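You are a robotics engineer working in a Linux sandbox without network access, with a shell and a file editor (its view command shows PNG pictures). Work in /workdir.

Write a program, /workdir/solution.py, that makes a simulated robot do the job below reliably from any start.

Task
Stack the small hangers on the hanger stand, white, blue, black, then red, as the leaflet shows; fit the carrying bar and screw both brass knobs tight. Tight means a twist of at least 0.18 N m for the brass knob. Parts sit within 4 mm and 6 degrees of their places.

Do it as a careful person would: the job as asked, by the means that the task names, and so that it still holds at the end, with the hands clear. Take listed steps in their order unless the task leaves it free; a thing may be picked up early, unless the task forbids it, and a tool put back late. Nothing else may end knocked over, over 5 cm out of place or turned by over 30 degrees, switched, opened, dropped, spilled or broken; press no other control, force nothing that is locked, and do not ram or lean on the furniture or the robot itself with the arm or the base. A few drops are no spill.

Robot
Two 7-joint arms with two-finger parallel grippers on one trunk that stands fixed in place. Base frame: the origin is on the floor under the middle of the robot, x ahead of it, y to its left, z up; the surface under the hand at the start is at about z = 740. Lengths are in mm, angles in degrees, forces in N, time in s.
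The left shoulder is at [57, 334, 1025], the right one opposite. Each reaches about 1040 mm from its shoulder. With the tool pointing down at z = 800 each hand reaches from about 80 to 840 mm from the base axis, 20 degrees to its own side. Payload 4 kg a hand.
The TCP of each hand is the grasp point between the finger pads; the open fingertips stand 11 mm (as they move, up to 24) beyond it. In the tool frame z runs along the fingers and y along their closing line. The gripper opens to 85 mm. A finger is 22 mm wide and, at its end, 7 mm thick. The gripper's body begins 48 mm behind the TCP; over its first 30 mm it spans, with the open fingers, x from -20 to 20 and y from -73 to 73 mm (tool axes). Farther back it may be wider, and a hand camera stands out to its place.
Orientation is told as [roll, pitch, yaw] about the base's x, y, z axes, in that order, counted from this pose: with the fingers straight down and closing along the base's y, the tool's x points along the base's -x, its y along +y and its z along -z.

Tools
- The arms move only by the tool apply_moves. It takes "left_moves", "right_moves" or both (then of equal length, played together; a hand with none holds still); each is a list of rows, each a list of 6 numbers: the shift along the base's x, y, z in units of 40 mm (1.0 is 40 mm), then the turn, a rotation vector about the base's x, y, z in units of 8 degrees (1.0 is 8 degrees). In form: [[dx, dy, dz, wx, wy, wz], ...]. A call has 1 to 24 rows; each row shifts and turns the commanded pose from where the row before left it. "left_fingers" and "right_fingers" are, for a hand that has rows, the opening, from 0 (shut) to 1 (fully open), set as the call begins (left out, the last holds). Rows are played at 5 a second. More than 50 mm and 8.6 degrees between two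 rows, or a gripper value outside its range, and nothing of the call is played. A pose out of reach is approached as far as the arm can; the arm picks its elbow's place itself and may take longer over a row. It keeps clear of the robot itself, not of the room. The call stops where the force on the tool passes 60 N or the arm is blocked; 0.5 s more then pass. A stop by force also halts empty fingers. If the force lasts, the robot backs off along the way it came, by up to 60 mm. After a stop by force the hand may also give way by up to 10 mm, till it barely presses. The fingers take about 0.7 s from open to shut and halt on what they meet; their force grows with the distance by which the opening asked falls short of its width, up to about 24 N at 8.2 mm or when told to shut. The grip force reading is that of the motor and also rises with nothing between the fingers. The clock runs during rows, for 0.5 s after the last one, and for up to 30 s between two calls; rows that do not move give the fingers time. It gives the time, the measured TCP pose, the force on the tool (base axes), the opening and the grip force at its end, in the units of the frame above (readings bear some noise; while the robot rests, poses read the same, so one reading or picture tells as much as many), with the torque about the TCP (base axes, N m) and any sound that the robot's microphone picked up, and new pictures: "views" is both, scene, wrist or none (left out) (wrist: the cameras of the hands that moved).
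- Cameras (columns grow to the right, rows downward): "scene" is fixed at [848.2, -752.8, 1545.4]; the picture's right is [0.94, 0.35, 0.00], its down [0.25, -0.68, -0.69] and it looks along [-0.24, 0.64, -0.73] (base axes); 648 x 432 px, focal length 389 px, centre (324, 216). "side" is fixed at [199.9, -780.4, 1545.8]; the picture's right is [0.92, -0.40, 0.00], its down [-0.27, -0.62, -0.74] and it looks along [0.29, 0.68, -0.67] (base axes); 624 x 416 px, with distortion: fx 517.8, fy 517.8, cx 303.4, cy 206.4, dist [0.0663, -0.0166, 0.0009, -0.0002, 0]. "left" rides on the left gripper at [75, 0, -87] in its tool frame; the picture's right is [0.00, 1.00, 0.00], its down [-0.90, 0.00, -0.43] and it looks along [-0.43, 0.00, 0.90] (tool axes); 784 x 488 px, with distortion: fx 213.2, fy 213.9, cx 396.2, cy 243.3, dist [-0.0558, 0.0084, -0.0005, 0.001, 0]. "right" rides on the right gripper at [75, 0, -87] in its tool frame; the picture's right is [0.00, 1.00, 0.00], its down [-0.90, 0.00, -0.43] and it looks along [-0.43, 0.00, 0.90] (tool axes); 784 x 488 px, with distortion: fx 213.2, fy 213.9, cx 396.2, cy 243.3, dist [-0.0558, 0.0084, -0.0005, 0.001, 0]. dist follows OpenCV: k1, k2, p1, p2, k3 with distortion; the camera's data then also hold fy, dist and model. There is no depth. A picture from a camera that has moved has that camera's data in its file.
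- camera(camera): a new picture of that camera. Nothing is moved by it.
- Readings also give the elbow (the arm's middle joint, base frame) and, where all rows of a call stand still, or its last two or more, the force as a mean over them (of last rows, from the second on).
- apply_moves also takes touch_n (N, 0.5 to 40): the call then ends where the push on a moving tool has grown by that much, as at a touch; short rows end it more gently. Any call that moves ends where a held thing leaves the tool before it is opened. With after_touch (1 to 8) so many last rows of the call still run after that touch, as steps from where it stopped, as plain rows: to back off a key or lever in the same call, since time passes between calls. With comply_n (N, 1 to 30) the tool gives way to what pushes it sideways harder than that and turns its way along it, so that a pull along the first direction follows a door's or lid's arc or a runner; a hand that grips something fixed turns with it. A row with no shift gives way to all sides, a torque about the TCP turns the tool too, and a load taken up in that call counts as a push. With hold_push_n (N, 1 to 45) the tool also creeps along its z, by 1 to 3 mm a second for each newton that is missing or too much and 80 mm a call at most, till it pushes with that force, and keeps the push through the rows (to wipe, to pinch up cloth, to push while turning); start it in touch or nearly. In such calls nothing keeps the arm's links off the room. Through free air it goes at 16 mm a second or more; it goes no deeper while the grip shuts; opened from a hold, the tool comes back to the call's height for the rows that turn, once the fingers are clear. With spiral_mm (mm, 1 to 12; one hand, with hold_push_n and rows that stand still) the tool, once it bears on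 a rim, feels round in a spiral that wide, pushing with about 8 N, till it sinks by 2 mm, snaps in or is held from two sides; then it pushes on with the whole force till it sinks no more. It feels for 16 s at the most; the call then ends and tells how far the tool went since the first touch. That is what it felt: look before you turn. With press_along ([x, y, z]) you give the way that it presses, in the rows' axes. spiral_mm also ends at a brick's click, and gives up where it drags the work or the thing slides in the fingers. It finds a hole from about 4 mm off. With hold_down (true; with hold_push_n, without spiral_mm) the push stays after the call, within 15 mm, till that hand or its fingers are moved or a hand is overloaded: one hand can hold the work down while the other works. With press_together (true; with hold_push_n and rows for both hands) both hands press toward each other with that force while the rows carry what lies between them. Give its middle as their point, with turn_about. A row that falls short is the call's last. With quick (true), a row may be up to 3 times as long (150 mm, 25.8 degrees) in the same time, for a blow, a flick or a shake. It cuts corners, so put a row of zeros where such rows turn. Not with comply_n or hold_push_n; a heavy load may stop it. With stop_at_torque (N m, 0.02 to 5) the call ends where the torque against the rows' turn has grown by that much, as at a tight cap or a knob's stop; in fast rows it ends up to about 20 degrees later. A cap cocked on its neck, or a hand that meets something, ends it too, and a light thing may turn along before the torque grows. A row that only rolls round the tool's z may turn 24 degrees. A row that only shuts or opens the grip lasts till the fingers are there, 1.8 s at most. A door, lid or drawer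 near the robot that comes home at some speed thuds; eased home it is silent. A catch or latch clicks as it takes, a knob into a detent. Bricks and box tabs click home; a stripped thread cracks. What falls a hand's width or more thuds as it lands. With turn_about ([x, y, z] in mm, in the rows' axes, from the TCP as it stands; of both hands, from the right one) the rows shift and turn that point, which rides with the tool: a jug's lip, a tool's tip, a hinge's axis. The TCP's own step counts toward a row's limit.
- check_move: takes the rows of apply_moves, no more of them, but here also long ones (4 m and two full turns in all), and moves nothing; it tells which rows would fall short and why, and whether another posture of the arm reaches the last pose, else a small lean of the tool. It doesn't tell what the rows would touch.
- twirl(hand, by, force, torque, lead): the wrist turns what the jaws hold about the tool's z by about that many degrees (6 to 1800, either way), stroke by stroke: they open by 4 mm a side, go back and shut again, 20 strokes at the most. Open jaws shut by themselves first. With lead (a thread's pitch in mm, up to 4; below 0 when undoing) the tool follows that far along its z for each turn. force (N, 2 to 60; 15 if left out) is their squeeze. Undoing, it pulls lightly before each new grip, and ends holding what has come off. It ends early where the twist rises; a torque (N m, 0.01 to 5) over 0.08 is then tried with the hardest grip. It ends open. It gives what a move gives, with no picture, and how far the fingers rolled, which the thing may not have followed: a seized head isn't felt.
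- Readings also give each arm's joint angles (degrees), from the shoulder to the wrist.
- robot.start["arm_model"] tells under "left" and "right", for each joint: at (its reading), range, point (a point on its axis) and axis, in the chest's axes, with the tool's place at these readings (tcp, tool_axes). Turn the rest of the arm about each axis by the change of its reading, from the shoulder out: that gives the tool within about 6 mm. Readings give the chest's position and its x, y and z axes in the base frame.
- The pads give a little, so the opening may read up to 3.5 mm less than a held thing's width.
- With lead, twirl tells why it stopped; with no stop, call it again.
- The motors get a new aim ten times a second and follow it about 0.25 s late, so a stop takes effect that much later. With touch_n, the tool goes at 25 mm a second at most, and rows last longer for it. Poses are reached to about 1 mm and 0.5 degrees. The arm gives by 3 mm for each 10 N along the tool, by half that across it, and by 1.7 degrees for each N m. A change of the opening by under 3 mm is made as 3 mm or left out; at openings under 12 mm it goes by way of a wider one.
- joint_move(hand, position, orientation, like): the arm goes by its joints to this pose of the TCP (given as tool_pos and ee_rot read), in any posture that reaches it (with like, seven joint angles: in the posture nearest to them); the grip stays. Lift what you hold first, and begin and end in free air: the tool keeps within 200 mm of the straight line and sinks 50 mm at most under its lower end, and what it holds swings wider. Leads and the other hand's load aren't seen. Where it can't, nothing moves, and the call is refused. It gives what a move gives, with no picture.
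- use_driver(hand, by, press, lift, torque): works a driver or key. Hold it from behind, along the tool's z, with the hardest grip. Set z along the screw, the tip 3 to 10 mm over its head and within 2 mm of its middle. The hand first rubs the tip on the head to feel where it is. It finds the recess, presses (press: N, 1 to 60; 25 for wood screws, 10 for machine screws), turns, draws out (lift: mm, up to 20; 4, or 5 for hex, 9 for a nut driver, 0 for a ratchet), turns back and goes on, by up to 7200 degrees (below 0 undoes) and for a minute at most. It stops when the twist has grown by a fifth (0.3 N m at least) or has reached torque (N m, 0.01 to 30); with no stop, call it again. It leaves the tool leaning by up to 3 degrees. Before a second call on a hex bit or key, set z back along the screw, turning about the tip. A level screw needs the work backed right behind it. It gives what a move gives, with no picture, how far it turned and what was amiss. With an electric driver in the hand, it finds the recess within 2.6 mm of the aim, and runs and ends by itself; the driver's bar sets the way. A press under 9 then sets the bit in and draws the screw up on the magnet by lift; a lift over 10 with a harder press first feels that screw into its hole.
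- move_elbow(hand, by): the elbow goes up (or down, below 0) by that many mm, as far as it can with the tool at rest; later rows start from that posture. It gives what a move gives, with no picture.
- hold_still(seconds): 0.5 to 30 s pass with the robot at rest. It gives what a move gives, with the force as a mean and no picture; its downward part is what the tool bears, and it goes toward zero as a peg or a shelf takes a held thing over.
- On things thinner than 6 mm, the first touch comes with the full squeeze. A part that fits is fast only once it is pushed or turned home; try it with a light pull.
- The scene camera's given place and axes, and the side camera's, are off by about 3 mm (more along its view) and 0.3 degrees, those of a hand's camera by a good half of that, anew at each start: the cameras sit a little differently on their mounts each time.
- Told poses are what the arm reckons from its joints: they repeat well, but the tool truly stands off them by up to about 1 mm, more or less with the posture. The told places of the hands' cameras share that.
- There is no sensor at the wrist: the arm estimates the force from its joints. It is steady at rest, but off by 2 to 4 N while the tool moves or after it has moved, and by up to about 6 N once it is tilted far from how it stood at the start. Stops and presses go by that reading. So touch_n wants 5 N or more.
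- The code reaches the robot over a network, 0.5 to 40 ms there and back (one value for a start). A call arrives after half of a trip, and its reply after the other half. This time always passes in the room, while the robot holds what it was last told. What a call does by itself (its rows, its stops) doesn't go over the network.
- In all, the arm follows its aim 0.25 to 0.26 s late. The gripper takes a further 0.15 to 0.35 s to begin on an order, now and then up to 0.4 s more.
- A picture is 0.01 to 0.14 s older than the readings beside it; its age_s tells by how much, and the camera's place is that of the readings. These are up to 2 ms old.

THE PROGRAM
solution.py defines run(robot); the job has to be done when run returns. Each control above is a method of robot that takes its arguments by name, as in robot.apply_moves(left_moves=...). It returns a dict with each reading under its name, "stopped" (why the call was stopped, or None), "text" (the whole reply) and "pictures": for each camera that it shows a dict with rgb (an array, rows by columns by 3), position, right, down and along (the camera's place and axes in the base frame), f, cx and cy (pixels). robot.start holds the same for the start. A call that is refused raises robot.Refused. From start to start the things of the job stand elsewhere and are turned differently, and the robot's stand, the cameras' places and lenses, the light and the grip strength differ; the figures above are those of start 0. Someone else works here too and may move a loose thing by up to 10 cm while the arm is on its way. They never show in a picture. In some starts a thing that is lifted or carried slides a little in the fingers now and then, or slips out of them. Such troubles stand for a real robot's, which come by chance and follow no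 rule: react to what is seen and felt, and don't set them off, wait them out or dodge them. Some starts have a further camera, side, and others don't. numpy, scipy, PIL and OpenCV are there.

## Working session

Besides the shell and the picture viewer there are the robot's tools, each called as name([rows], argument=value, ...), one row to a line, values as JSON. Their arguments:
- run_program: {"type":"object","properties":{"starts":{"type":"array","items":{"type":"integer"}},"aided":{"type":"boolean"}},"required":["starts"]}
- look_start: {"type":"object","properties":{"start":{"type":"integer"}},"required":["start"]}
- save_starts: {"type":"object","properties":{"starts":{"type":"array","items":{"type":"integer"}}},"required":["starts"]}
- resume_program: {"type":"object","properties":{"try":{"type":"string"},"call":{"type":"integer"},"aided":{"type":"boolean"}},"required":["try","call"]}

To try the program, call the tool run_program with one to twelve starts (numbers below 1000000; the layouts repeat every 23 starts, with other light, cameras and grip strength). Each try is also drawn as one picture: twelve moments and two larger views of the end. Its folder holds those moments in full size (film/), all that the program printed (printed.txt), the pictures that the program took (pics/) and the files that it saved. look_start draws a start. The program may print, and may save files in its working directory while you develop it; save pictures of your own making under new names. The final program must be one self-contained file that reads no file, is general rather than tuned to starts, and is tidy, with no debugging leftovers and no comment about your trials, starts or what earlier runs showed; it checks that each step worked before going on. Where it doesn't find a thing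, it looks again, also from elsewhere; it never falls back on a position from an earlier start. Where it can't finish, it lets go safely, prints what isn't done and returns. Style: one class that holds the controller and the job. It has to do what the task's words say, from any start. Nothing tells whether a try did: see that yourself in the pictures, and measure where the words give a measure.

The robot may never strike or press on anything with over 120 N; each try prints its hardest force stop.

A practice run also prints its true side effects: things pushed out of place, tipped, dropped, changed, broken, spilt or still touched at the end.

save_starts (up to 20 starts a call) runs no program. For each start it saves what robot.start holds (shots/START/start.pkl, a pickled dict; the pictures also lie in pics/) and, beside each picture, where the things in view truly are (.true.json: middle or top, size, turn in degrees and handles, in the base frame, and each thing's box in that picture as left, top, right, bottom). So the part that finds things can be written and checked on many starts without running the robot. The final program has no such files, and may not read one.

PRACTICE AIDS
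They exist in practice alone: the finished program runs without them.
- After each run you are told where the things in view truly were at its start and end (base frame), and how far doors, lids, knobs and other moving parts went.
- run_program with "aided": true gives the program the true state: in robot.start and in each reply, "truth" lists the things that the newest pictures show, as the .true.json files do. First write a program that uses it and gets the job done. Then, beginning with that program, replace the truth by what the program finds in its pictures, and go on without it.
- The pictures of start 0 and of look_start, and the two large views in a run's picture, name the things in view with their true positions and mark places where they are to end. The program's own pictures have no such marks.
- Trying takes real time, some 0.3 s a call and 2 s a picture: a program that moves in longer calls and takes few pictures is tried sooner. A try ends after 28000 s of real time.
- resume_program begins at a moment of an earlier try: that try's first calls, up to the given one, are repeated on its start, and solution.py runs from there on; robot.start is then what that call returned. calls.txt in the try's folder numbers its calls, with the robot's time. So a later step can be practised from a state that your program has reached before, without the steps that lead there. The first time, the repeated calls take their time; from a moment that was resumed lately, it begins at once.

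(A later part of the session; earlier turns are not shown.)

```bash
cd /workdir; cat src/c_see.py src/d_move.py
```

```text
    # ------------------------------------------------------------------ seeing

    @staticmethod
    def project(view, points):
        """Pixel coordinates of points; far outside the picture for those behind or beside the camera."""
        c = (points - view['frame'][:3, 3]) @ view['frame'][:3, :3]
        depth = np.maximum(c[..., 2], 1e-3)
        x, y = np.clip(c[..., 0] / depth, -4, 4), np.clip(c[..., 1] / depth, -4, 4)
        k1, k2, p1, p2, k3 = view['dist']
        r2 = x * x + y * y
        k = 1 + r2 * (k1 + r2 * (k2 + r2 * k3))
        return np.stack([view['f'] * (x * k + 2 * p1 * x * y + p2 * (r2 + 2 * x * x)) + view['cx'],
                         view['fy'] * (y * k + p1 * (r2 + 2 * y * y) + 2 * p2 * x * y) + view['cy']], -1)

    @staticmethod
    def sample(image, uv, how=cv2.INTER_LINEAR):
        uv = np.clip(uv, -9, 9999).astype(np.float32)
        return cv2.remap(image, uv[..., 0], uv[..., 1], how)

    @staticmethod
    def camera_frame(picture):
        f = np.eye(4)
        f[:3] = np.c_[picture['right'], picture['down'], picture['along'], picture['position']]
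        return f

    @staticmethod
    def read_pose(reply, hand):
        return np.r_[reply[hand + '_tool_pos'], reply[hand + '_ee_rot']].astype(float)

    @staticmethod
    def free_pixels(lens, size, gap):
        """1 where the gripper doesn't hide the scene from its own camera."""
        free = np.zeros(size, np.uint8)
        free[3:-3, 3:-3] = 1
        inner = .0041 * gap
        half = np.array([(inner - .015, .07), (inner + .15, .07), (inner + .19, .29), (1.4 * inner + .38, .29),
                         (1.9, 1.2), (0, 1.2), (0, .6), (1.25 * inner - .015, .6), (inner - .015, .25)])
        for side in (1, -1):
            cv2.fillPoly(free, [np.int32(half * (side * lens['f'], lens['fy']) + (lens['cx'], lens['cy']))], 0)
        return free

    def shows(self, view, points):
        """Which points fall on the view's usable pixels."""
        height, width = view['free'].shape
        u, v = np.clip(self.project(view, points).round(), 0, (width - 1, height - 1)).astype(int).reshape(-1, 2).T
        return view['free'][v, u].reshape(points.shape[:-1]) > 0

    def in_sight(self, view, points, others, margin=2):
        """Which points the view shows, with none of the other things in the way."""
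        ray = view['frame'][:3, 3] - points
        reach = np.linalg.norm(ray, axis=1)[:, None]
        sight = points[:, None] + (ray / reach)[:, None] * np.minimum(np.arange(4, 260, 3), reach)[..., None]
        clear = self.shows(view, points)
        for name, f in others.items():
            clear &= self.distance(name, f, sight).min(1) > margin
        return clear

    def make_view(self, reply, hand):
        """A hand's picture with its camera frame, its colours in units of the table's, and its usable pixels."""
        view = {k: v for k, v in reply['pictures'][hand].items() if k in ('f', 'fy', 'cx', 'cy', 'dist')}
        view['tool'] = self.tool(self.read_pose(reply, hand))
        view['frame'] = view['tool'] @ self.mount[hand]
        rgb = reply['pictures'][hand]['rgb'].astype(np.float32) + 8
        view['free'] = self.free_pixels(view, rgb.shape[:2], reply[hand + '_finger_gap'])
        cells = self.cells(0)[20:-45, 45:-85]
        ray = view['frame'][:3, 3] - cells
        seen = self.shows(view, cells) & (ray[..., 2] > .35 * np.linalg.norm(ray, axis=-1))
        table = self.sample(rgb, self.project(view, cells))[seen] if seen.sum() > 500 else rgb[view['free'] > 0]
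        view['rgb'] = cv2.GaussianBlur(rgb / np.median(table, 0), (0, 0), .6)
        return view

    @staticmethod
    def cells(height):
        """The points of the map, so high over the table."""
        return np.stack(np.broadcast_arrays(MAP_X[:, None], MAP_Y, TABLE + height), -1)

    def flatten(self, view, height):
        """The view laid on the map: how its lightness, red and blue differ from bare wood, and each cell's weight."""
        if height not in view:
            cells = self.cells(height)
            ray = view['frame'][:3, 3] - cells
            reach = np.linalg.norm(ray, axis=-1)
            seen = self.shows(view, cells) & (ray[..., 2] > .35 * reach)
            log = np.log(self.sample(view['rgb'], self.project(view, cells)) + 1e-5)
            tone = np.stack([log.mean(-1), log[..., 0] - log[..., 1], log[..., 2] - log[..., 1]], -1)
            bare = np.float32(seen * np.exp(-((tone / (.35, .07, .1)) ** 2).sum(-1)))
            light = cv2.blur(tone * bare[..., None], (41, 41)) / (cv2.blur(bare, (41, 41))[..., None] + .03)
            view[height] = tone - light, seen * (200 * ray[..., 2] / reach ** 2) ** 3
        return view[height]

    def colour_map(self, views, colour, height=9):
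        """For each cell of the map: 1 where it shows this colour, -1 where it doesn't, 0 where it isn't seen."""
        def ramp(v, low, high):
            return np.clip((v - low) / (high - low), 0, 1)

        total = weights = 0
        for view in views:
            tone, weight = self.flatten(view, height)
            light, red, blue = tone.transpose(2, 0, 1)
            like = {'red': ramp(red, .25, .42), 'blue': ramp(blue - red, .55, .85), 'brass': ramp(-blue, .25, .55),
                    'white': ramp(np.minimum(light + blue - red, 3 * light + .3), .25, .55),
                    'paper': ramp(blue - red, .12, .28)}
            like['black'] = ramp(1.5 * blue - light - 2 * red, .5, .9) * (1 - like['blue'])
            like['wood'] = ramp(2 * red + blue - light, .25, .5) * (1 - like['red']) * (1 - like['blue'])
            total, weights = total + (2 * like[colour] - 1) * weight, weights + weight
        return total / (weights + 1e-5)

    def match(self, kind, evidence, allowed=None, headings=None):
        """The flat frame at which a part's outline best explains the map, and how well (1 at best)."""
        if headings is None:
            headings = {'knob': [0], 'bar': range(-180, 0, 3)}.get(kind, range(-180, 180, 3))
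        n = {'knob': 10, 'leaflet': 78}.get(kind, 55)
        grid = np.stack(np.meshgrid(*[np.arange(n, -n - 1, -1) * CELL] * 2, indexing='ij'), -1)
        size = [fft.next_fast_len(s + n, True) for s in evidence.shape]
        spectrum = fft.rfft2(np.float32(evidence), size)
        best = (-1, None)
        for heading in headings:
            xy = grid @ self.frame(yaw=heading)[:2, :2]
            d = self.flat_distance(kind, xy)
            used = xy[..., 1] < (20 if kind == 'leaflet' else np.inf)
            inside, outside = used & (d < 0) & (d > -15), used & (d > 5) & (d < 14)
            pattern = np.float32(inside / inside.sum() - outside / outside.sum()) / 2
            score = fft.irfft2(spectrum * fft.rfft2(pattern, size), size)[n:n + len(MAP_X), n:n + len(MAP_Y)]
            score = score if allowed is None else score * allowed
            i, j = np.unravel_index(score.argmax(), score.shape)
            if score[i, j] > best[0]:
                best = (score[i, j], self.frame(MAP_X[i], MAP_Y[j], TABLE, yaw=heading))
        return best[1], best[0]

    def hull_edges(self, view, f, body, bodies):
        """Points on the silhouette of a convex body among others (in its frame), and their normals in the picture."""
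        uv = self.project(view, self.place(f, body))
        ring = cv2.convexHull(np.float32(uv), returnPoints=False).ravel()
        points, normals = [], []
        for a, b in zip(ring, np.roll(ring, -1)):
            step = uv[b] - uv[a]
            length = np.linalg.norm(step) + 1e-6
            n = int(np.clip(length / 2 + .7, 0, 40))
            points.append(body[a] + (np.arange(n)[:, None] + .5) / max(n, 1) * (body[b] - body[a]))
            normals.append(np.tile([step[1], -step[0]], (n, 1)) / length)
        points, normals = np.concatenate(points), np.concatenate(normals)
        for hull in (cv2.convexHull(np.float32(self.project(view, self.place(f, other)))) for other in bodies):
            outer = [cv2.pointPolygonTest(hull, tuple(p), True) < .5 for p in self.project(view, self.place(f, points))]
            points, normals = points[outer], normals[outer]
        return points, normals

    def visible_edges(self, name, f, view, others):
        """The part's edges that the view shows: points in its frame, normals in the picture, colour contrast."""
        kind, colour = self.kind(name), self.colour(name)
        shape, eye = self.shapes[kind], view['frame'][:3, 3]
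        flat = kind not in ('knob', 'stud')
        groups = [(*self.hull_edges(view, f, body, [] if flat else shape['bodies']), (0, 0, 0) if flat else CONTRAST[colour])
                  for body in shape['bodies']]
        if flat:
            rim, out = shape['rim'], shape['normals']
            own_eye = (eye - f[:3, 3]) @ f[:3, :3]
            hole = (np.hypot(np.abs(rim[:, 0]) - POST, rim[:, 1]) < 6) & (kind == 'bar')
            at_foot = (((own_eye[:2] - rim) * out).sum(1) > 0) & (colour != 'white') & ~hole
            points = np.c_[rim, np.where((own_eye[2] > 0) & at_foot, 0, HEIGHT[kind])]
            along = np.c_[-out[:, 1], out[:, 0], np.zeros(len(out))]
            step = self.project(view, self.place(f, points + along / 2)) - self.project(view, self.place(f, points))
            normals = step[:, ::-1] * (-1, 1) * np.sign(own_eye[2])
            length = np.linalg.norm(normals, axis=1) + 1e-9
            normals /= length[:, None]
            spaced = np.diff(np.cumsum(np.minimum(length * (1 + hole), 2)) // 2, prepend=0) > 0     # evenly in pixels
            groups += [(points[part], normals[part], contrast)
                       for part, contrast in ((spaced & ~hole, CONTRAST[colour]), (spaced & hole, (0, 0, 0)))]
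        points, normals = (np.concatenate([g[i] for g in groups]) for i in (0, 1))
        contrast = np.concatenate([np.tile(np.float32(g[2]), (len(g[0]), 1)) for g in groups])
        world = self.place(f, points)
        keep = self.in_sight(view, world, others)
        if flat:
            keep &= self.in_sight(view, world, {name: f}, -1)
        return points[keep], normals[keep], contrast[keep]

    def edge_offsets(self, view, uv, normals, contrast, radius):
        """How far along each normal the picture's edge lies from the model's, in pixels, and how clear it is."""
        t = np.arange(-2 * radius - 2, 2 * radius + 2.1, .5)
        colours = self.sample(view['rgb'], uv[:, None] + t[:, None] * normals[:, None], cv2.INTER_CUBIC)
        drop = colours[:, :-3] - colours[:, 3:]
        t = t[:-3] + .75
        strength = np.where(contrast.any(1)[:, None], (drop * contrast[:, None]).sum(-1),
                            np.linalg.norm(drop * (1, 1, 1.4), axis=-1) / 2)
        left, mid, right = strength[:, :-2], strength[:, 1:-1], strength[:, 2:]
        peak = (mid >= left) & (mid > right)
        k = (peak * np.sqrt(np.clip(mid, 0, .25)) * np.exp(-(t[1:-1] / radius) ** 2 / 2)).argmax(1)
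        left, mid, right, peak = (a[np.arange(len(k)), k] for a in (left, mid, right, peak))
        offset = t[k + 1] + .25 * (right - left) / np.maximum(2 * mid - left - right, 1e-6) * peak
        return offset, peak * np.clip((mid - .02) / .06, 0, 1)

    def align(self, views, edges, start, prior, spread, pivot=np.eye(4), radii=(5, 4, 3, 2, 1.5, 1.5, 1.5)):
        """Moves a frame till the model's edges lie on the pictures'.

        edges(frame, view) gives the edges. The frame stays within about `spread` (three shifts and three turns
        in the axes of `pivot`, which rides on it) of `prior`. Returns it, the count of edges that agree and their share.
        """
        to_pivot, from_pivot = pivot, np.linalg.inv(pivot)
        nudges = [to_pivot @ self.frame(*d) @ from_pivot for d in np.eye(6) * .1]
        f, found, agree, total = start, None, 0, 0
        for step, radius in enumerate(radii):
            if step % 3 == 0:
                found = [(view, *edges(f, view)) for view in views]
            rows, offsets, clear = [np.zeros((0, 6))], [np.zeros(0)], [np.zeros(0)]
            for view, points, normals, contrast in found:
                if len(points):
                    uv = self.project(view, self.place(f, points))
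                    moved = np.stack([self.project(view, self.place(f @ n, points)) for n in nudges], 1)
                    rows.append(((moved - uv[:, None]) * normals[:, None]).sum(-1) / .1)
                    offset, weight = self.edge_offsets(view, uv, normals, contrast, radius)
                    offsets.append(offset)
                    clear.append(weight)
            rows, offsets, clear = np.concatenate(rows), np.concatenate(offsets), np.concatenate(clear)
            off = from_pivot @ np.linalg.inv(prior) @ f @ to_pivot
            off = np.r_[off[:3, 3], Rotation.from_matrix(off[:3, :3]).as_rotvec(degrees=True)]
            rows, off = np.c_[rows, np.ones(len(rows))], np.r_[off, 0]      # blur makes things look fatter or thinner
            stiff, change, rest = 1 / np.square((*spread, .6)), None, offsets
            for scale in (radius, radius / 2, radius / 3):
                w = clear / (1 + (rest / scale) ** 2) ** 2 / 2
                change = np.linalg.solve(rows.T @ (rows * w[:, None]) + np.diag(stiff), rows.T @ (w * offsets) - stiff * off)
                rest = offsets - rows @ change
            f = f @ to_pivot @ self.frame(*change[:6]) @ from_pivot
            agree, total = (clear * np.exp(-(rest / 1.2) ** 4)).sum(), len(rest)
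        return f, agree, agree / max(total, 1)

    def fit(self, name, prior, views, spread, starts=None, ignore=(), **how):
        """The best of the alignments of a part that begin at `starts`."""
        def edges(f, view):
            riders = {part: f @ seat for part, seat in self.seated.items() if name == 'stand'}
            others = {**self.where, **riders, **view.get('load', {})}
            return self.visible_edges(name, f, view, {k: v for k, v in others.items() if k not in (name, *ignore)})

        fits = []
        for start in starts or [prior]:
            fits.append(self.align(views, edges, start, prior, spread, **how))
            if fits[-1][2] > .95:
                break
        return max(fits, key=lambda result: result[1] * result[2] ** .3)

    def calibrate(self, hand, replies):
        """Finds where the hand's camera really sits, from its pictures of the open finger pads."""
        def edges(f, view):
            points, normals = [], []
            for side in (1, -1):
                for a, b in PAD_EDGES * (1, side, 1):
                    step = np.diff(self.project(view, self.place(f, [a, b])), axis=0)[0]
                    points.append(np.linspace(a, b, 10))
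                    normals.append(np.tile(step[::-1] * (-side, side) / np.linalg.norm(step), (10, 1)))
            return np.concatenate(points), np.concatenate(normals), np.tile(np.float32([-.5, -.5, 0]), (80, 1))

        told = np.mean([np.linalg.inv(self.tool(self.read_pose(r, hand))) @ self.camera_frame(r['pictures'][hand])
                        for r in replies], 0)
        told[:3, :3] = Rotation.from_matrix(told[:3, :3]).as_matrix()
        self.mount[hand] = told
        views = [dict(self.make_view(r, hand), frame=told) for r in replies]
        fits = [self.align(views, edges, self.frame(x, y), np.eye(4), (4, 4, 4, .01, .01, .01))
                for x, y in itertools.product((0, -3, 3), repeat=2)]
        shift, _, share = max(fits, key=lambda result: result[1])
        if share > .4:
            self.mount[hand] = np.linalg.inv(shift) @ told

    # ------------------------------------------------------------------ moving

    def call(self, control, **arguments):
        self.last = getattr(self.robot, control)(**arguments)
        return self.last['stopped']

    def posture(self, hand, poses):
        """With the elbow up: the arm's unused length, the wrist's bend, and its twist (unwrapped like the yaw)."""
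        upper, fore, reach = self.links[hand]
        axes = Rotation.from_euler('xyz', poses[:, 3:], degrees=True).as_matrix()
        camera, back = -axes[:, :, 0], axes[:, :, 2]
        arm = poses[:, :3] + back * reach - self.shoulder[hand]
        length = np.linalg.norm(arm, axis=1)[:, None]
        along = arm / length
        up = (0, 0, 1) - along * along[:, 2:]
        foot = (upper ** 2 - fore ** 2 + length ** 2) / 2 / length
        rise = np.sqrt(np.maximum(upper ** 2 - foot ** 2, 0))
        forearm = (arm - foot * along - rise * up / np.linalg.norm(up, axis=1)[:, None]) / fore
        bend = np.degrees(np.arccos(np.clip(-(forearm * back).sum(1), -1, 1)))
        twist = np.degrees(np.arctan2((np.cross(forearm, camera) * back).sum(1), (forearm * camera).sum(1)))
        rough = poses[:, 5] + 180 - np.degrees(np.arctan2(arm[:, 1], arm[:, 0]))
        return upper + fore - length[:, 0], bend, -SIDE[hand] * (rough + self.wrap(twist - rough))

    def unwrapped(self, hand, poses, twist=0.0):
        """The same poses, with the yaw on the turn at which the last joint stands nearest to `twist`."""
        poses = np.array(poses, float)
        flat = poses.reshape(-1, 6)
        flat[:, 5] += 360 * SIDE[hand] * np.round((self.posture(hand, flat)[2] - twist) / 360)
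        return poses

    def pose(self, hand):
        return self.unwrapped(hand, self.read_pose(self.last, hand), self.last[hand + '_joint angles'][6])

    def pose_for(self, hand, tool):
        return self.unwrapped(hand, self.poses_of(tool)[0])

    def strain(self, hand, poses):
        """How awkward poses are for the arm: 0 when easy, 1 at the most that it should be asked."""
        spare, bend, twist = self.posture(hand, poses)
        outward = 140 if hand == 'left' else 155        # the elbow swings out as the last joint nears its end
        to_other = np.linalg.norm(poses[:, :2] - self.parked(HANDS[hand == 'left'])[:2], axis=1)
        return np.max([0 * spare, (48 - spare) / 40, (spare - 420) / 40, (42 - bend) / 20, (bend - 97) / 15,
                       (twist - outward + 50) / 50, (-twist - 105) / 50, (330 - to_other) / 100], 0)

    def room(self, poses, gap, skip=(), load=None):
        """For each pose, the least distance of the hand and its load from the things around and the wall."""
        tip = np.interp(gap, (0, 34, 60, 85), (24, 23.4, 19.5, 11))
        balls = [(x, side * y, z, 0) for x in (-11, -4, 4, 11) for y in (gap / 2, gap / 2 + 7)
                 for z in (tip, tip - 14) for side in (1, -1)]
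        balls += [(0, side * y, z, r) for side in (1, -1)
                  for y, z, r in ((gap / 2 + 9, tip - 32, 11), (gap / 3 + 27, tip - 50, 16), (gap / 4 + 40, -48, 16))]
        balls = np.r_[balls, HAND_BALLS]
        if load:
            kind = self.kind(load[0])
            rim = self.shapes[kind]['rim'][::8]
            for z in (0, HEIGHT[kind]):
                balls = np.r_[balls, np.c_[self.place(load[1], np.c_[rim, np.full(len(rim), z)]), np.zeros(len(rim))]]
        axes = Rotation.from_euler('xyz', poses[:, 3:], degrees=True).as_matrix() * (-1, 1, -1)
        points = poses[:, None, :3] + balls[:, :3] @ axes.transpose(0, 2, 1)
        d = np.minimum(self.wall - points[..., 1], 8 * (points[..., 2] - balls[:, 3] - TABLE) + balls[:, 3])
        for name, f in self.where.items():
            if name not in skip:
                d = np.minimum(d, self.distance(name, f, points) - (8 if name == 'leaflet' else 0))
        return (d - balls[:, 3]).min(1)

    @staticmethod
    def steps(path, length, angle):
        """Poses along a path, at most so far apart."""
        poses = [path[0]]
        for a, b in zip(path, path[1:]):
            n = int(np.ceil(max(np.linalg.norm(b[:3] - a[:3]) / length, np.linalg.norm(b[3:] - a[3:]) / angle, 1e-6)))
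            poses += [a + (b - a) * (i + 1) / n for i in range(n)]
        return np.array(poses)

    def rows(self, poses):
        turns = Rotation.from_euler('xyz', poses[:, 3:], degrees=True)
        return np.c_[np.diff(poses[:, :3], axis=0) / 40, (turns[1:] * turns[:-1].inv()).as_rotvec(degrees=True) / 8].tolist()

    def move(self, hand, *path, pace=40, gap=None, rest=0, **how):
        """Moves through the poses in straight lines. Returns whether a touch ended it."""
        rows = self.rows(self.steps([self.pose(hand), *path], pace, 8)) if path else []
        rows += [[0.0] * 6] * rest
        if gap is not None:
            how[hand + '_fingers'] = gap / 85
        for i in range(0, len(rows), 24):
            stopped = self.call('apply_moves', **{hand + '_moves': rows[i:i + 24]}, **how)
            if stopped and 'touch_n' in how and 'as was asked' in stopped:
                return True
            if stopped:
                raise RuntimeError(f'the {hand} arm stopped: {stopped}')
        return False

    def shifted(self, hand, x=0.0, y=0.0, z=0.0):
        return self.pose(hand) + (x, y, z, 0, 0, 0)

    def settle(self, hand, pose):
        """Comes down to a pose in two steps, so that the second takes out the error of the first."""
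        self.move(hand, pose + (0, 0, 4, 0, 0, 0), pace=15, rest=1)
        self.move(hand, pose, pace=15, rest=1)
        if (np.abs(pose - self.pose(hand)) > (2, 2, 3, 1.5, 1.5, 1)).any():
            raise RuntimeError(f'the {hand} hand does not reach its aim')

    def grip(self, hand, gap):
        self.move(hand, gap=gap, rest=5)
        return self.last[hand + '_finger_gap']

    def route(self, hand, goal, gap):
        """Poses that lead to the goal within the arm's reach and clear of everything."""
        start = self.pose(hand)
        ends = np.array([start, goal])
        at_ends = self.room(ends, gap, load=self.load) - 2
        limit = max(1.1, self.strain(hand, ends).max() + .05)

        def above(pose, z, inward):
            toward = self.shoulder[hand][:2] - pose[:2]
            return np.r_[pose[:2] + toward * inward / np.linalg.norm(toward), max(z, pose[2]), pose[3:]]

        def trouble(path):
            poses = self.steps(path, 12, 5)
            away = np.linalg.norm(poses[:, None, :2] - ends[:, :2], axis=-1)
            margin = np.minimum((at_ends + away / 4).min(1), 32 if self.load else 15)
            return (np.maximum(self.strain(hand, poses) - limit, 0).max() * 100
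                    + np.maximum((margin - self.room(poses, gap, load=self.load)) / np.maximum(margin, 8), 0).max() * 8)

        def in_reach(path):
            return 'fall short' not in self.robot.check_move(**{hand + '_moves': self.rows(self.steps(path, 250, 60))})['text']

        paths = [[start, goal]]
        for z, a, b in itertools.product((850, 925, 980), (0, 50, 130), (0, 50, 130)):
            paths.append([start, above(start, z, a), above(goal, z, b), goal])
            for x, y in ((520, 250), (450, 100)):
                turn = (x, SIDE[hand] * y, max(z, 925))
                paths.append(paths[-1][:2] + [np.r_[turn, start[3:]], np.r_[turn, goal[3:]]] + paths[-1][-2:])
        second_best = []
        for path in sorted(paths, key=lambda p: len(self.steps(p, 20, 4))):
            bad = trouble(path)
            if bad == 0 and in_reach(path):
                return path[1:]
            if 0 < bad < 5:
                second_best.append((bad, path))
        for _, path in sorted(second_best, key=lambda option: option[0]):
            if in_reach(path):
                return path[1:]
        raise RuntimeError(f'there is no clear way for the {hand} hand')

    def travel(self, hand, goal, gap=None):
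        """Takes a hand to a pose in free air, after the other one has made way."""
        other = HANDS[hand == 'left']
        if np.linalg.norm(self.pose(other)[:3] - self.parked(other)[:3]) > 50:
            self.park(other)
        self.follow(hand, goal, gap)

    def follow(self, hand, goal, gap):
        for _ in range(2):
            width = max(self.last[hand + '_finger_gap'], gap or 0)
            self.move(hand, *self.route(hand, goal, width), pace=30 if self.load else 40, gap=gap, rest=1)
            if (np.abs(goal - self.pose(hand)) < (8, 8, 8, 3, 3, 3)).all():
                return
        raise RuntimeError(f'the {hand} hand does not reach its aim')

    def parked(self, hand):
        y = min(470, self.wall - 105) if hand == 'left' else -480
        return self.unwrapped(hand, (290, y, 1080, 0, 0, 190 * SIDE[hand]))

    def park(self, hand):
        self.follow(hand, self.parked(hand), 30)
        self.call('move_elbow', hand=hand, by=150)

    def look(self, hand):
        self.move(hand, rest=1, views='wrist')
        self.lens[hand] = self.make_view(self.last, hand)
        return self.lens[hand]
```

```bash
cd /workdir; cat src/e_plan.py src/f_find.py
```

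```text
    # ------------------------------------------------------------------ planning

    def make_grips(self, kind):
        """Ways to take a part: the tool's frames in the part's, and their costs."""
        if kind == 'hanger':
            spots = [(x, -13, 0, abs(x) / 100) for x in (0, 25, -25, 50, -50)]
            spots += [(side * x, 68.7 - .446 * x, -24 * side, .3 + x / 100) for x in (45, 65) for side in (1, -1)]
            ways = itertools.product(spots, (0, 180), (0, 10, -10, 20, -20, 28, -28), (0,))
        elif kind == 'bar':
            spots = [(x, 0, 0, abs(x) / 100) for x in (0, 25, -25, 50, -50)]
            ways = itertools.product(spots, (0,), (0, 10, -10, 20, -20, 28, -28), (0, 5, -5, 10, -10))
        else:
            ways = itertools.product([(0, 0, 0, 0)], (0,), (0, 15, -15, 25, -25, 35, -35), (0,))
        frames, costs = [], []
        for (x, y, yaw, cost), flip, pitch, roll in ways:
            z = (3.5 if kind == 'knob' else 2) + np.abs(np.sin(np.radians([pitch, roll]))) @ (11, OPENING[kind] / 2 + 7)
            frames.append(self.tool((x, y, z, roll, pitch, yaw + flip)) @ self.frame(z=-TIP))
            costs.append(cost + (pitch / 30) ** 2 + (roll / 8) ** 2)
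        return np.array(frames), np.array(costs)

    def blind_costs(self, hand, kind):
        """For each grip, a cost for how little the hand's camera would see of the part sliding in the fingers."""
        if kind == 'knob':
            return 0
        shape = self.shapes[kind]
        view = dict(self.lens[hand], frame=self.mount[hand])
        view['free'] = self.free_pixels(view, view['free'].shape, WIDTH[kind])
        top, costs = np.c_[shape['rim'], np.full(len(shape['rim']), HEIGHT[kind])], []
        for grip in self.grips[kind][0]:
            slide = grip[:2, 0] / np.linalg.norm(grip[:2, 0])
            seen = self.shows(view, self.place(np.linalg.inv(grip), top))
            costs.append(2 * max(0, 1 - ((shape['normals'][seen] @ slide) ** 2).sum() / 30))
        return np.array(costs)

    def twins(self, name, f):
        """The frames at which a part looks the same as at f."""
        step = {'knob': 15, 'bar': 180}.get(self.kind(name), 360)
        return np.array([f @ self.frame(yaw=yaw) for yaw in range(0, 360, step)])

    def visit_costs(self, hand, tools, rise, gap, skip):
        """The cost of coming down by `rise` to each tool frame; endless where the hand can't."""
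        poses = self.unwrapped(hand, self.poses_of(tools))
        up = np.array([0, 0, rise, 0, 0, 0])
        strain = np.maximum(self.strain(hand, poses), self.strain(hand, poses + up))
        costs = np.full(len(poses), np.inf)
        fine = strain <= 1
        if fine.any():
            room = np.min([self.room(poses[fine] + up * part, gap, skip) for part in (0, .3, .6, 1)], 0)
            costs[fine] = np.where(room > 1.5, 1.5 * strain[fine] ** 2 + np.maximum(1 - room / 10, 0), np.inf)
        return costs.reshape(tools.shape[:-2])

    def put_costs(self, hand, name, goal):
        """For each grip and each twin of the goal, the cost of putting the part there."""
        kind = self.kind(name)
        tools = self.twins(name, goal)[None] @ self.grips[kind][0][:, None]
        on_stand = goal[2, 3] > TABLE + PLATE / 2
        costs = self.visit_costs(hand, tools, TABLE + STUD + 15 - goal[2, 3] if on_stand else 45, OPENING[kind],
                                 (name, *self.seated))
        if kind == 'knob' and on_stand:
            costs[tools[..., 2, 2] > -.999] = np.inf
        return costs

    def choose(self, name, source, put_costs):
        """The cheapest (cost, hand, grip, twin of the source, twin of the goal) by which a part can be carried."""
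        kind, best = self.kind(name), (np.inf,)
        grips, own = self.grips[kind]
        for hand, put in put_costs.items():
            take = self.visit_costs(hand, self.twins(name, source)[None] @ grips[:, None], 45, OPENING[kind], (name,))
            costs = own + self.blind[hand, kind] + take.min(1) + put.min(1)
            for part, used, grip in self.tried:
                if (part, used) == (name, hand):
                    costs += .15 + .3 * (np.arange(len(costs)) == grip)
            i = costs.argmin()
            if costs[i] < best[0]:
                best = (costs[i], hand, i, take[i].argmin(), put[i].argmin())
        return best

    def spare_room(self, name, f):
        """How far a part at f would lie from the other things."""
        rim = self.shapes[self.kind(name)]['rim'][::6]
        points = self.place(f, np.c_[rim, np.full(len(rim), 5)])
        skip = (name, *self.seated) if name == 'stand' else (name,)
        return min(self.wall - 20 - points[:, 1].max(), points[:, 0].min() - 270, points[:, 1].min() + 470,
                   *(self.distance(other, g, points).min() for other, g in self.where.items() if other not in skip))

    def free_places(self, name, headings):
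        """Places on the bare table for a part, the most central first."""
        places = [self.frame(x, y, TABLE, yaw=yaw) for x in range(340, 700, 40) for y in range(-320, 321, 40)
                  for yaw in headings]
        places.sort(key=lambda f: np.hypot(f[0, 3] - 480, f[1, 3]))
        return (f for f in places if self.spare_room(name, f) > 45)

    def press_poses(self, name, shift):
        """The hand, and its poses before and after, that can best slide a part by pressing on its top."""
        f, kind = self.where[name], self.kind(name)
        spots = {'stand': [(0, 22)], 'bar': [(0, 0)], 'hanger': [(0, -13), (0, 64)]}[kind]
        point = max(self.place(f, [(x, y, HEIGHT[kind]) for x, y in spots]), key=lambda p: p @ shift)
        ways = np.array(list(itertools.product((0, -15, -30, -40), range(0, 360, 15))))
        tools = np.array([self.tool((*point, 0, pitch, yaw)) @ self.frame(-10 * (pitch < 0), 0, -24) for pitch, yaw in ways])
        best = (np.inf,)
        for hand in HANDS:
            costs = (ways[:, 0] / 40) ** 2
            for part in (0, .5, 1):
                costs += self.visit_costs(hand, self.frame(*shift * part + (0, 0, 12)) @ tools, 30, 0, ()) / 3
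            if costs.min() < best[0]:
                best = (costs.min(), hand, self.pose_for(hand, tools[costs.argmin()]))
        return best

    def slides(self, name, longest):
        """Shifts toward the robot by which a part can slide over the table without meeting anything."""
        f = self.where[name]
        margin = min(6, self.spare_room(name, f) - 1)
        for angle in np.radians((180, 155, 205, 125, 235, 90, 270)):
            for length in range(15, longest + 1, 15):
                shift = length * np.array([np.cos(angle), np.sin(angle), 0])
                if self.spare_room(name, self.frame(*shift) @ f) < margin:
                    break
                yield shift

    # ------------------------------------------------------------------ finding things

    def find_room(self, views):
        """Finds the wall at the table's left end and the leaflet behind the parts."""
        maps = [self.flatten(view, 9) for view in views]
        step = sum(np.linalg.norm(np.gradient(tone, axis=1), axis=-1) * cv2.erode(weight, np.ones((1, 5)))
                   for tone, weight in maps) / (sum(weight for _, weight in maps) + 1e-5)
        edge = np.median(cv2.dilate(step, np.ones((1, 5)))[(MAP_X > 300) & (MAP_X < 950)], 0) * (MAP_Y > 480)
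        self.wall = MAP_Y[edge.argmax()] + 10 if edge.max() > .04 else MAP_Y[-1]
        allowed = (MAP_X[:, None] > 750) & (np.abs(MAP_Y) < 350)
        f, score = self.match('leaflet', self.colour_map(views, 'paper'), allowed, range(-110, -69, 2))
        if score > .4:
            self.where['leaflet'] = f

    def find(self, name, views, reach=np.inf):
        """Looks for a part on the table within `reach` of where it was. Notes and returns its frame, or None."""
        kind, known = self.kind(name), self.where.get(name)
        cells = self.cells(5)
        allowed = np.float32((cells[..., 1] < self.wall) & (cells[..., 1] > -560))
        if known is not None:
            away = np.linalg.norm(cells[..., :2] - known[:2, 3], axis=-1)
            allowed *= (away < reach) * (1 - np.minimum(away, 200) / 2000)
        for other in {'knob': KNOBS + ('leaflet',), 'bar': ('stand', 'leaflet')}.get(kind, ('leaflet',)):
            if other != name and other in self.where and other not in self.seated:
                allowed *= self.distance(other, self.where[other], cells) > 5
        riders = [part for part in self.seated if name == 'stand']
        top = [name, *(part for part in riders if part in HANGERS)][-1]
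        height = round(self.seated[top][2, 3]) + 9 if top != name else 9
        rough, score = self.match(self.kind(top), self.colour_map(views, self.colour(top), height), allowed)
        along = (0, -5, 5, -10, 10) if kind == 'bar' else (0,)
        fits = [self.fit(name, f, views, ON_TABLE, [f @ self.frame(x) for x in along])
                for f in (known, rough if score > .25 else None) if f is not None]
        f, count, share = max(fits, key=lambda result: result[1] * result[2] ** .3, default=(None, 0, 0))
        if share < .45 or count < (12 if kind == 'knob' else 50):
            return None
        self.note(name, f)
        return self.where[name]

    def note(self, name, f):
        """Notes where a part lies on the table; what sits on the stand goes with it."""
        x, y, _ = self.place(f, (0, 0, SHOULDER if name == 'stand' else 0))
        self.where[name] = f = self.frame(x, y, TABLE, yaw=self.heading(f))
        if name == 'stand':
            self.where.update({part: f @ seat for part, seat in self.seated.items()})

    def survey(self):
        """Looks over the whole table with both hands and finds all that isn't on the stand yet."""
        views = []
        for places in (((470, 240, 1040, 0), (670, 240, 1010, -20)), ((380, 330, 990, 10), (600, 80, 1020, -10))):
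            for hand in HANDS:
                replies = []
                for x, y, z, pitch in places:
                    self.follow(hand, self.unwrapped(hand, (x, y * SIDE[hand], z, 0, pitch, 20 * SIDE[hand])), 85)
                    self.move(hand, rest=1, views='wrist')
                    replies.append(self.last)
                self.park(hand)
                if hand not in self.mount:
                    self.calibrate(hand, replies)
                views += [self.make_view(reply, hand) for reply in replies]
                self.lens[hand] = views[-1]
                self.blind.update({(hand, kind): self.blind_costs(hand, kind) for kind in WIDTH})
            self.find_room(views)
            loose = [name for name in ('stand', 'bar') + HANGERS + KNOBS if name not in self.seated]
            for name in loose[1:]:
                self.where.pop(name, None)
            missing = [name for name in loose if self.find(name, views) is None]
            if not missing:
                return
        raise RuntimeError('cannot find: ' + ', '.join(missing))

    def measure_load(self, view, needed=True):
        """Finds how the part sits in the fingers now. Returns its frame."""
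        name, held = self.load
        pads = np.linalg.inv(held) @ self.frame(z=TIP - 4)
        prior = view['tool'] @ held
        slides = [(x, 0, 0, 0, pitch) for x, pitch in itertools.product((0, -6, 6, -12, 12), (0, -5, 5, -10, 10))]
        slides[1:1] = [(0, 0, z, roll, pitch) for z, roll, pitch in itertools.product((0, 5), (0, 7, -7), (0, 7, -7))][1:]
        starts = [prior @ pads @ self.frame(*slide) @ np.linalg.inv(pads) for slide in slides]
        f, count, share = self.fit(name, prior, [view], IN_HAND[self.kind(name)], starts, tuple(self.where), pivot=pads)
        if share > .35:
            self.load = name, np.linalg.inv(view['tool']) @ f
        elif needed:
            raise RuntimeError(f'the {name} is not seen in the hand')
        view['load'] = {name: view['tool'] @ self.load[1]}
        return view['load'][name]

    def viewpoint(self, hand, pose):
        """A pose near this one, turned alike, from which the camera sees both posts past the hand and its load."""
        stand, back = self.where['stand'], self.frame(yaw=pose[5])[:3, :3]
        marks = self.place(stand, [(x, y, z) for x in (POST, -POST) for y in (-10, 10) for z in (60, 80, 100, 125)])
        best, least = pose, np.inf
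        for shift in itertools.product((0, 60, 120, 170, -60), (0, 45, -45, 90, -90), (25, 65)):
            there = pose + np.r_[back @ shift, 0, 0, 0]
            strain = self.strain(hand, there[None])[0]
            if strain <= 1 and self.room(there[None], 30, load=self.load)[0] > 12:
                view = dict(self.lens[hand], frame=self.tool(there) @ self.mount[hand])
                others = {self.load[0]: self.tool(there) @ self.load[1]}
                seen = self.in_sight(view, marks, others, 5).reshape(2, -1).mean(1)
                cost = np.linalg.norm(shift) / 250 + strain / 5 - 2 * seen.min() - seen.max()
                if cost < least:
                    best, least = there, cost
        return best
```

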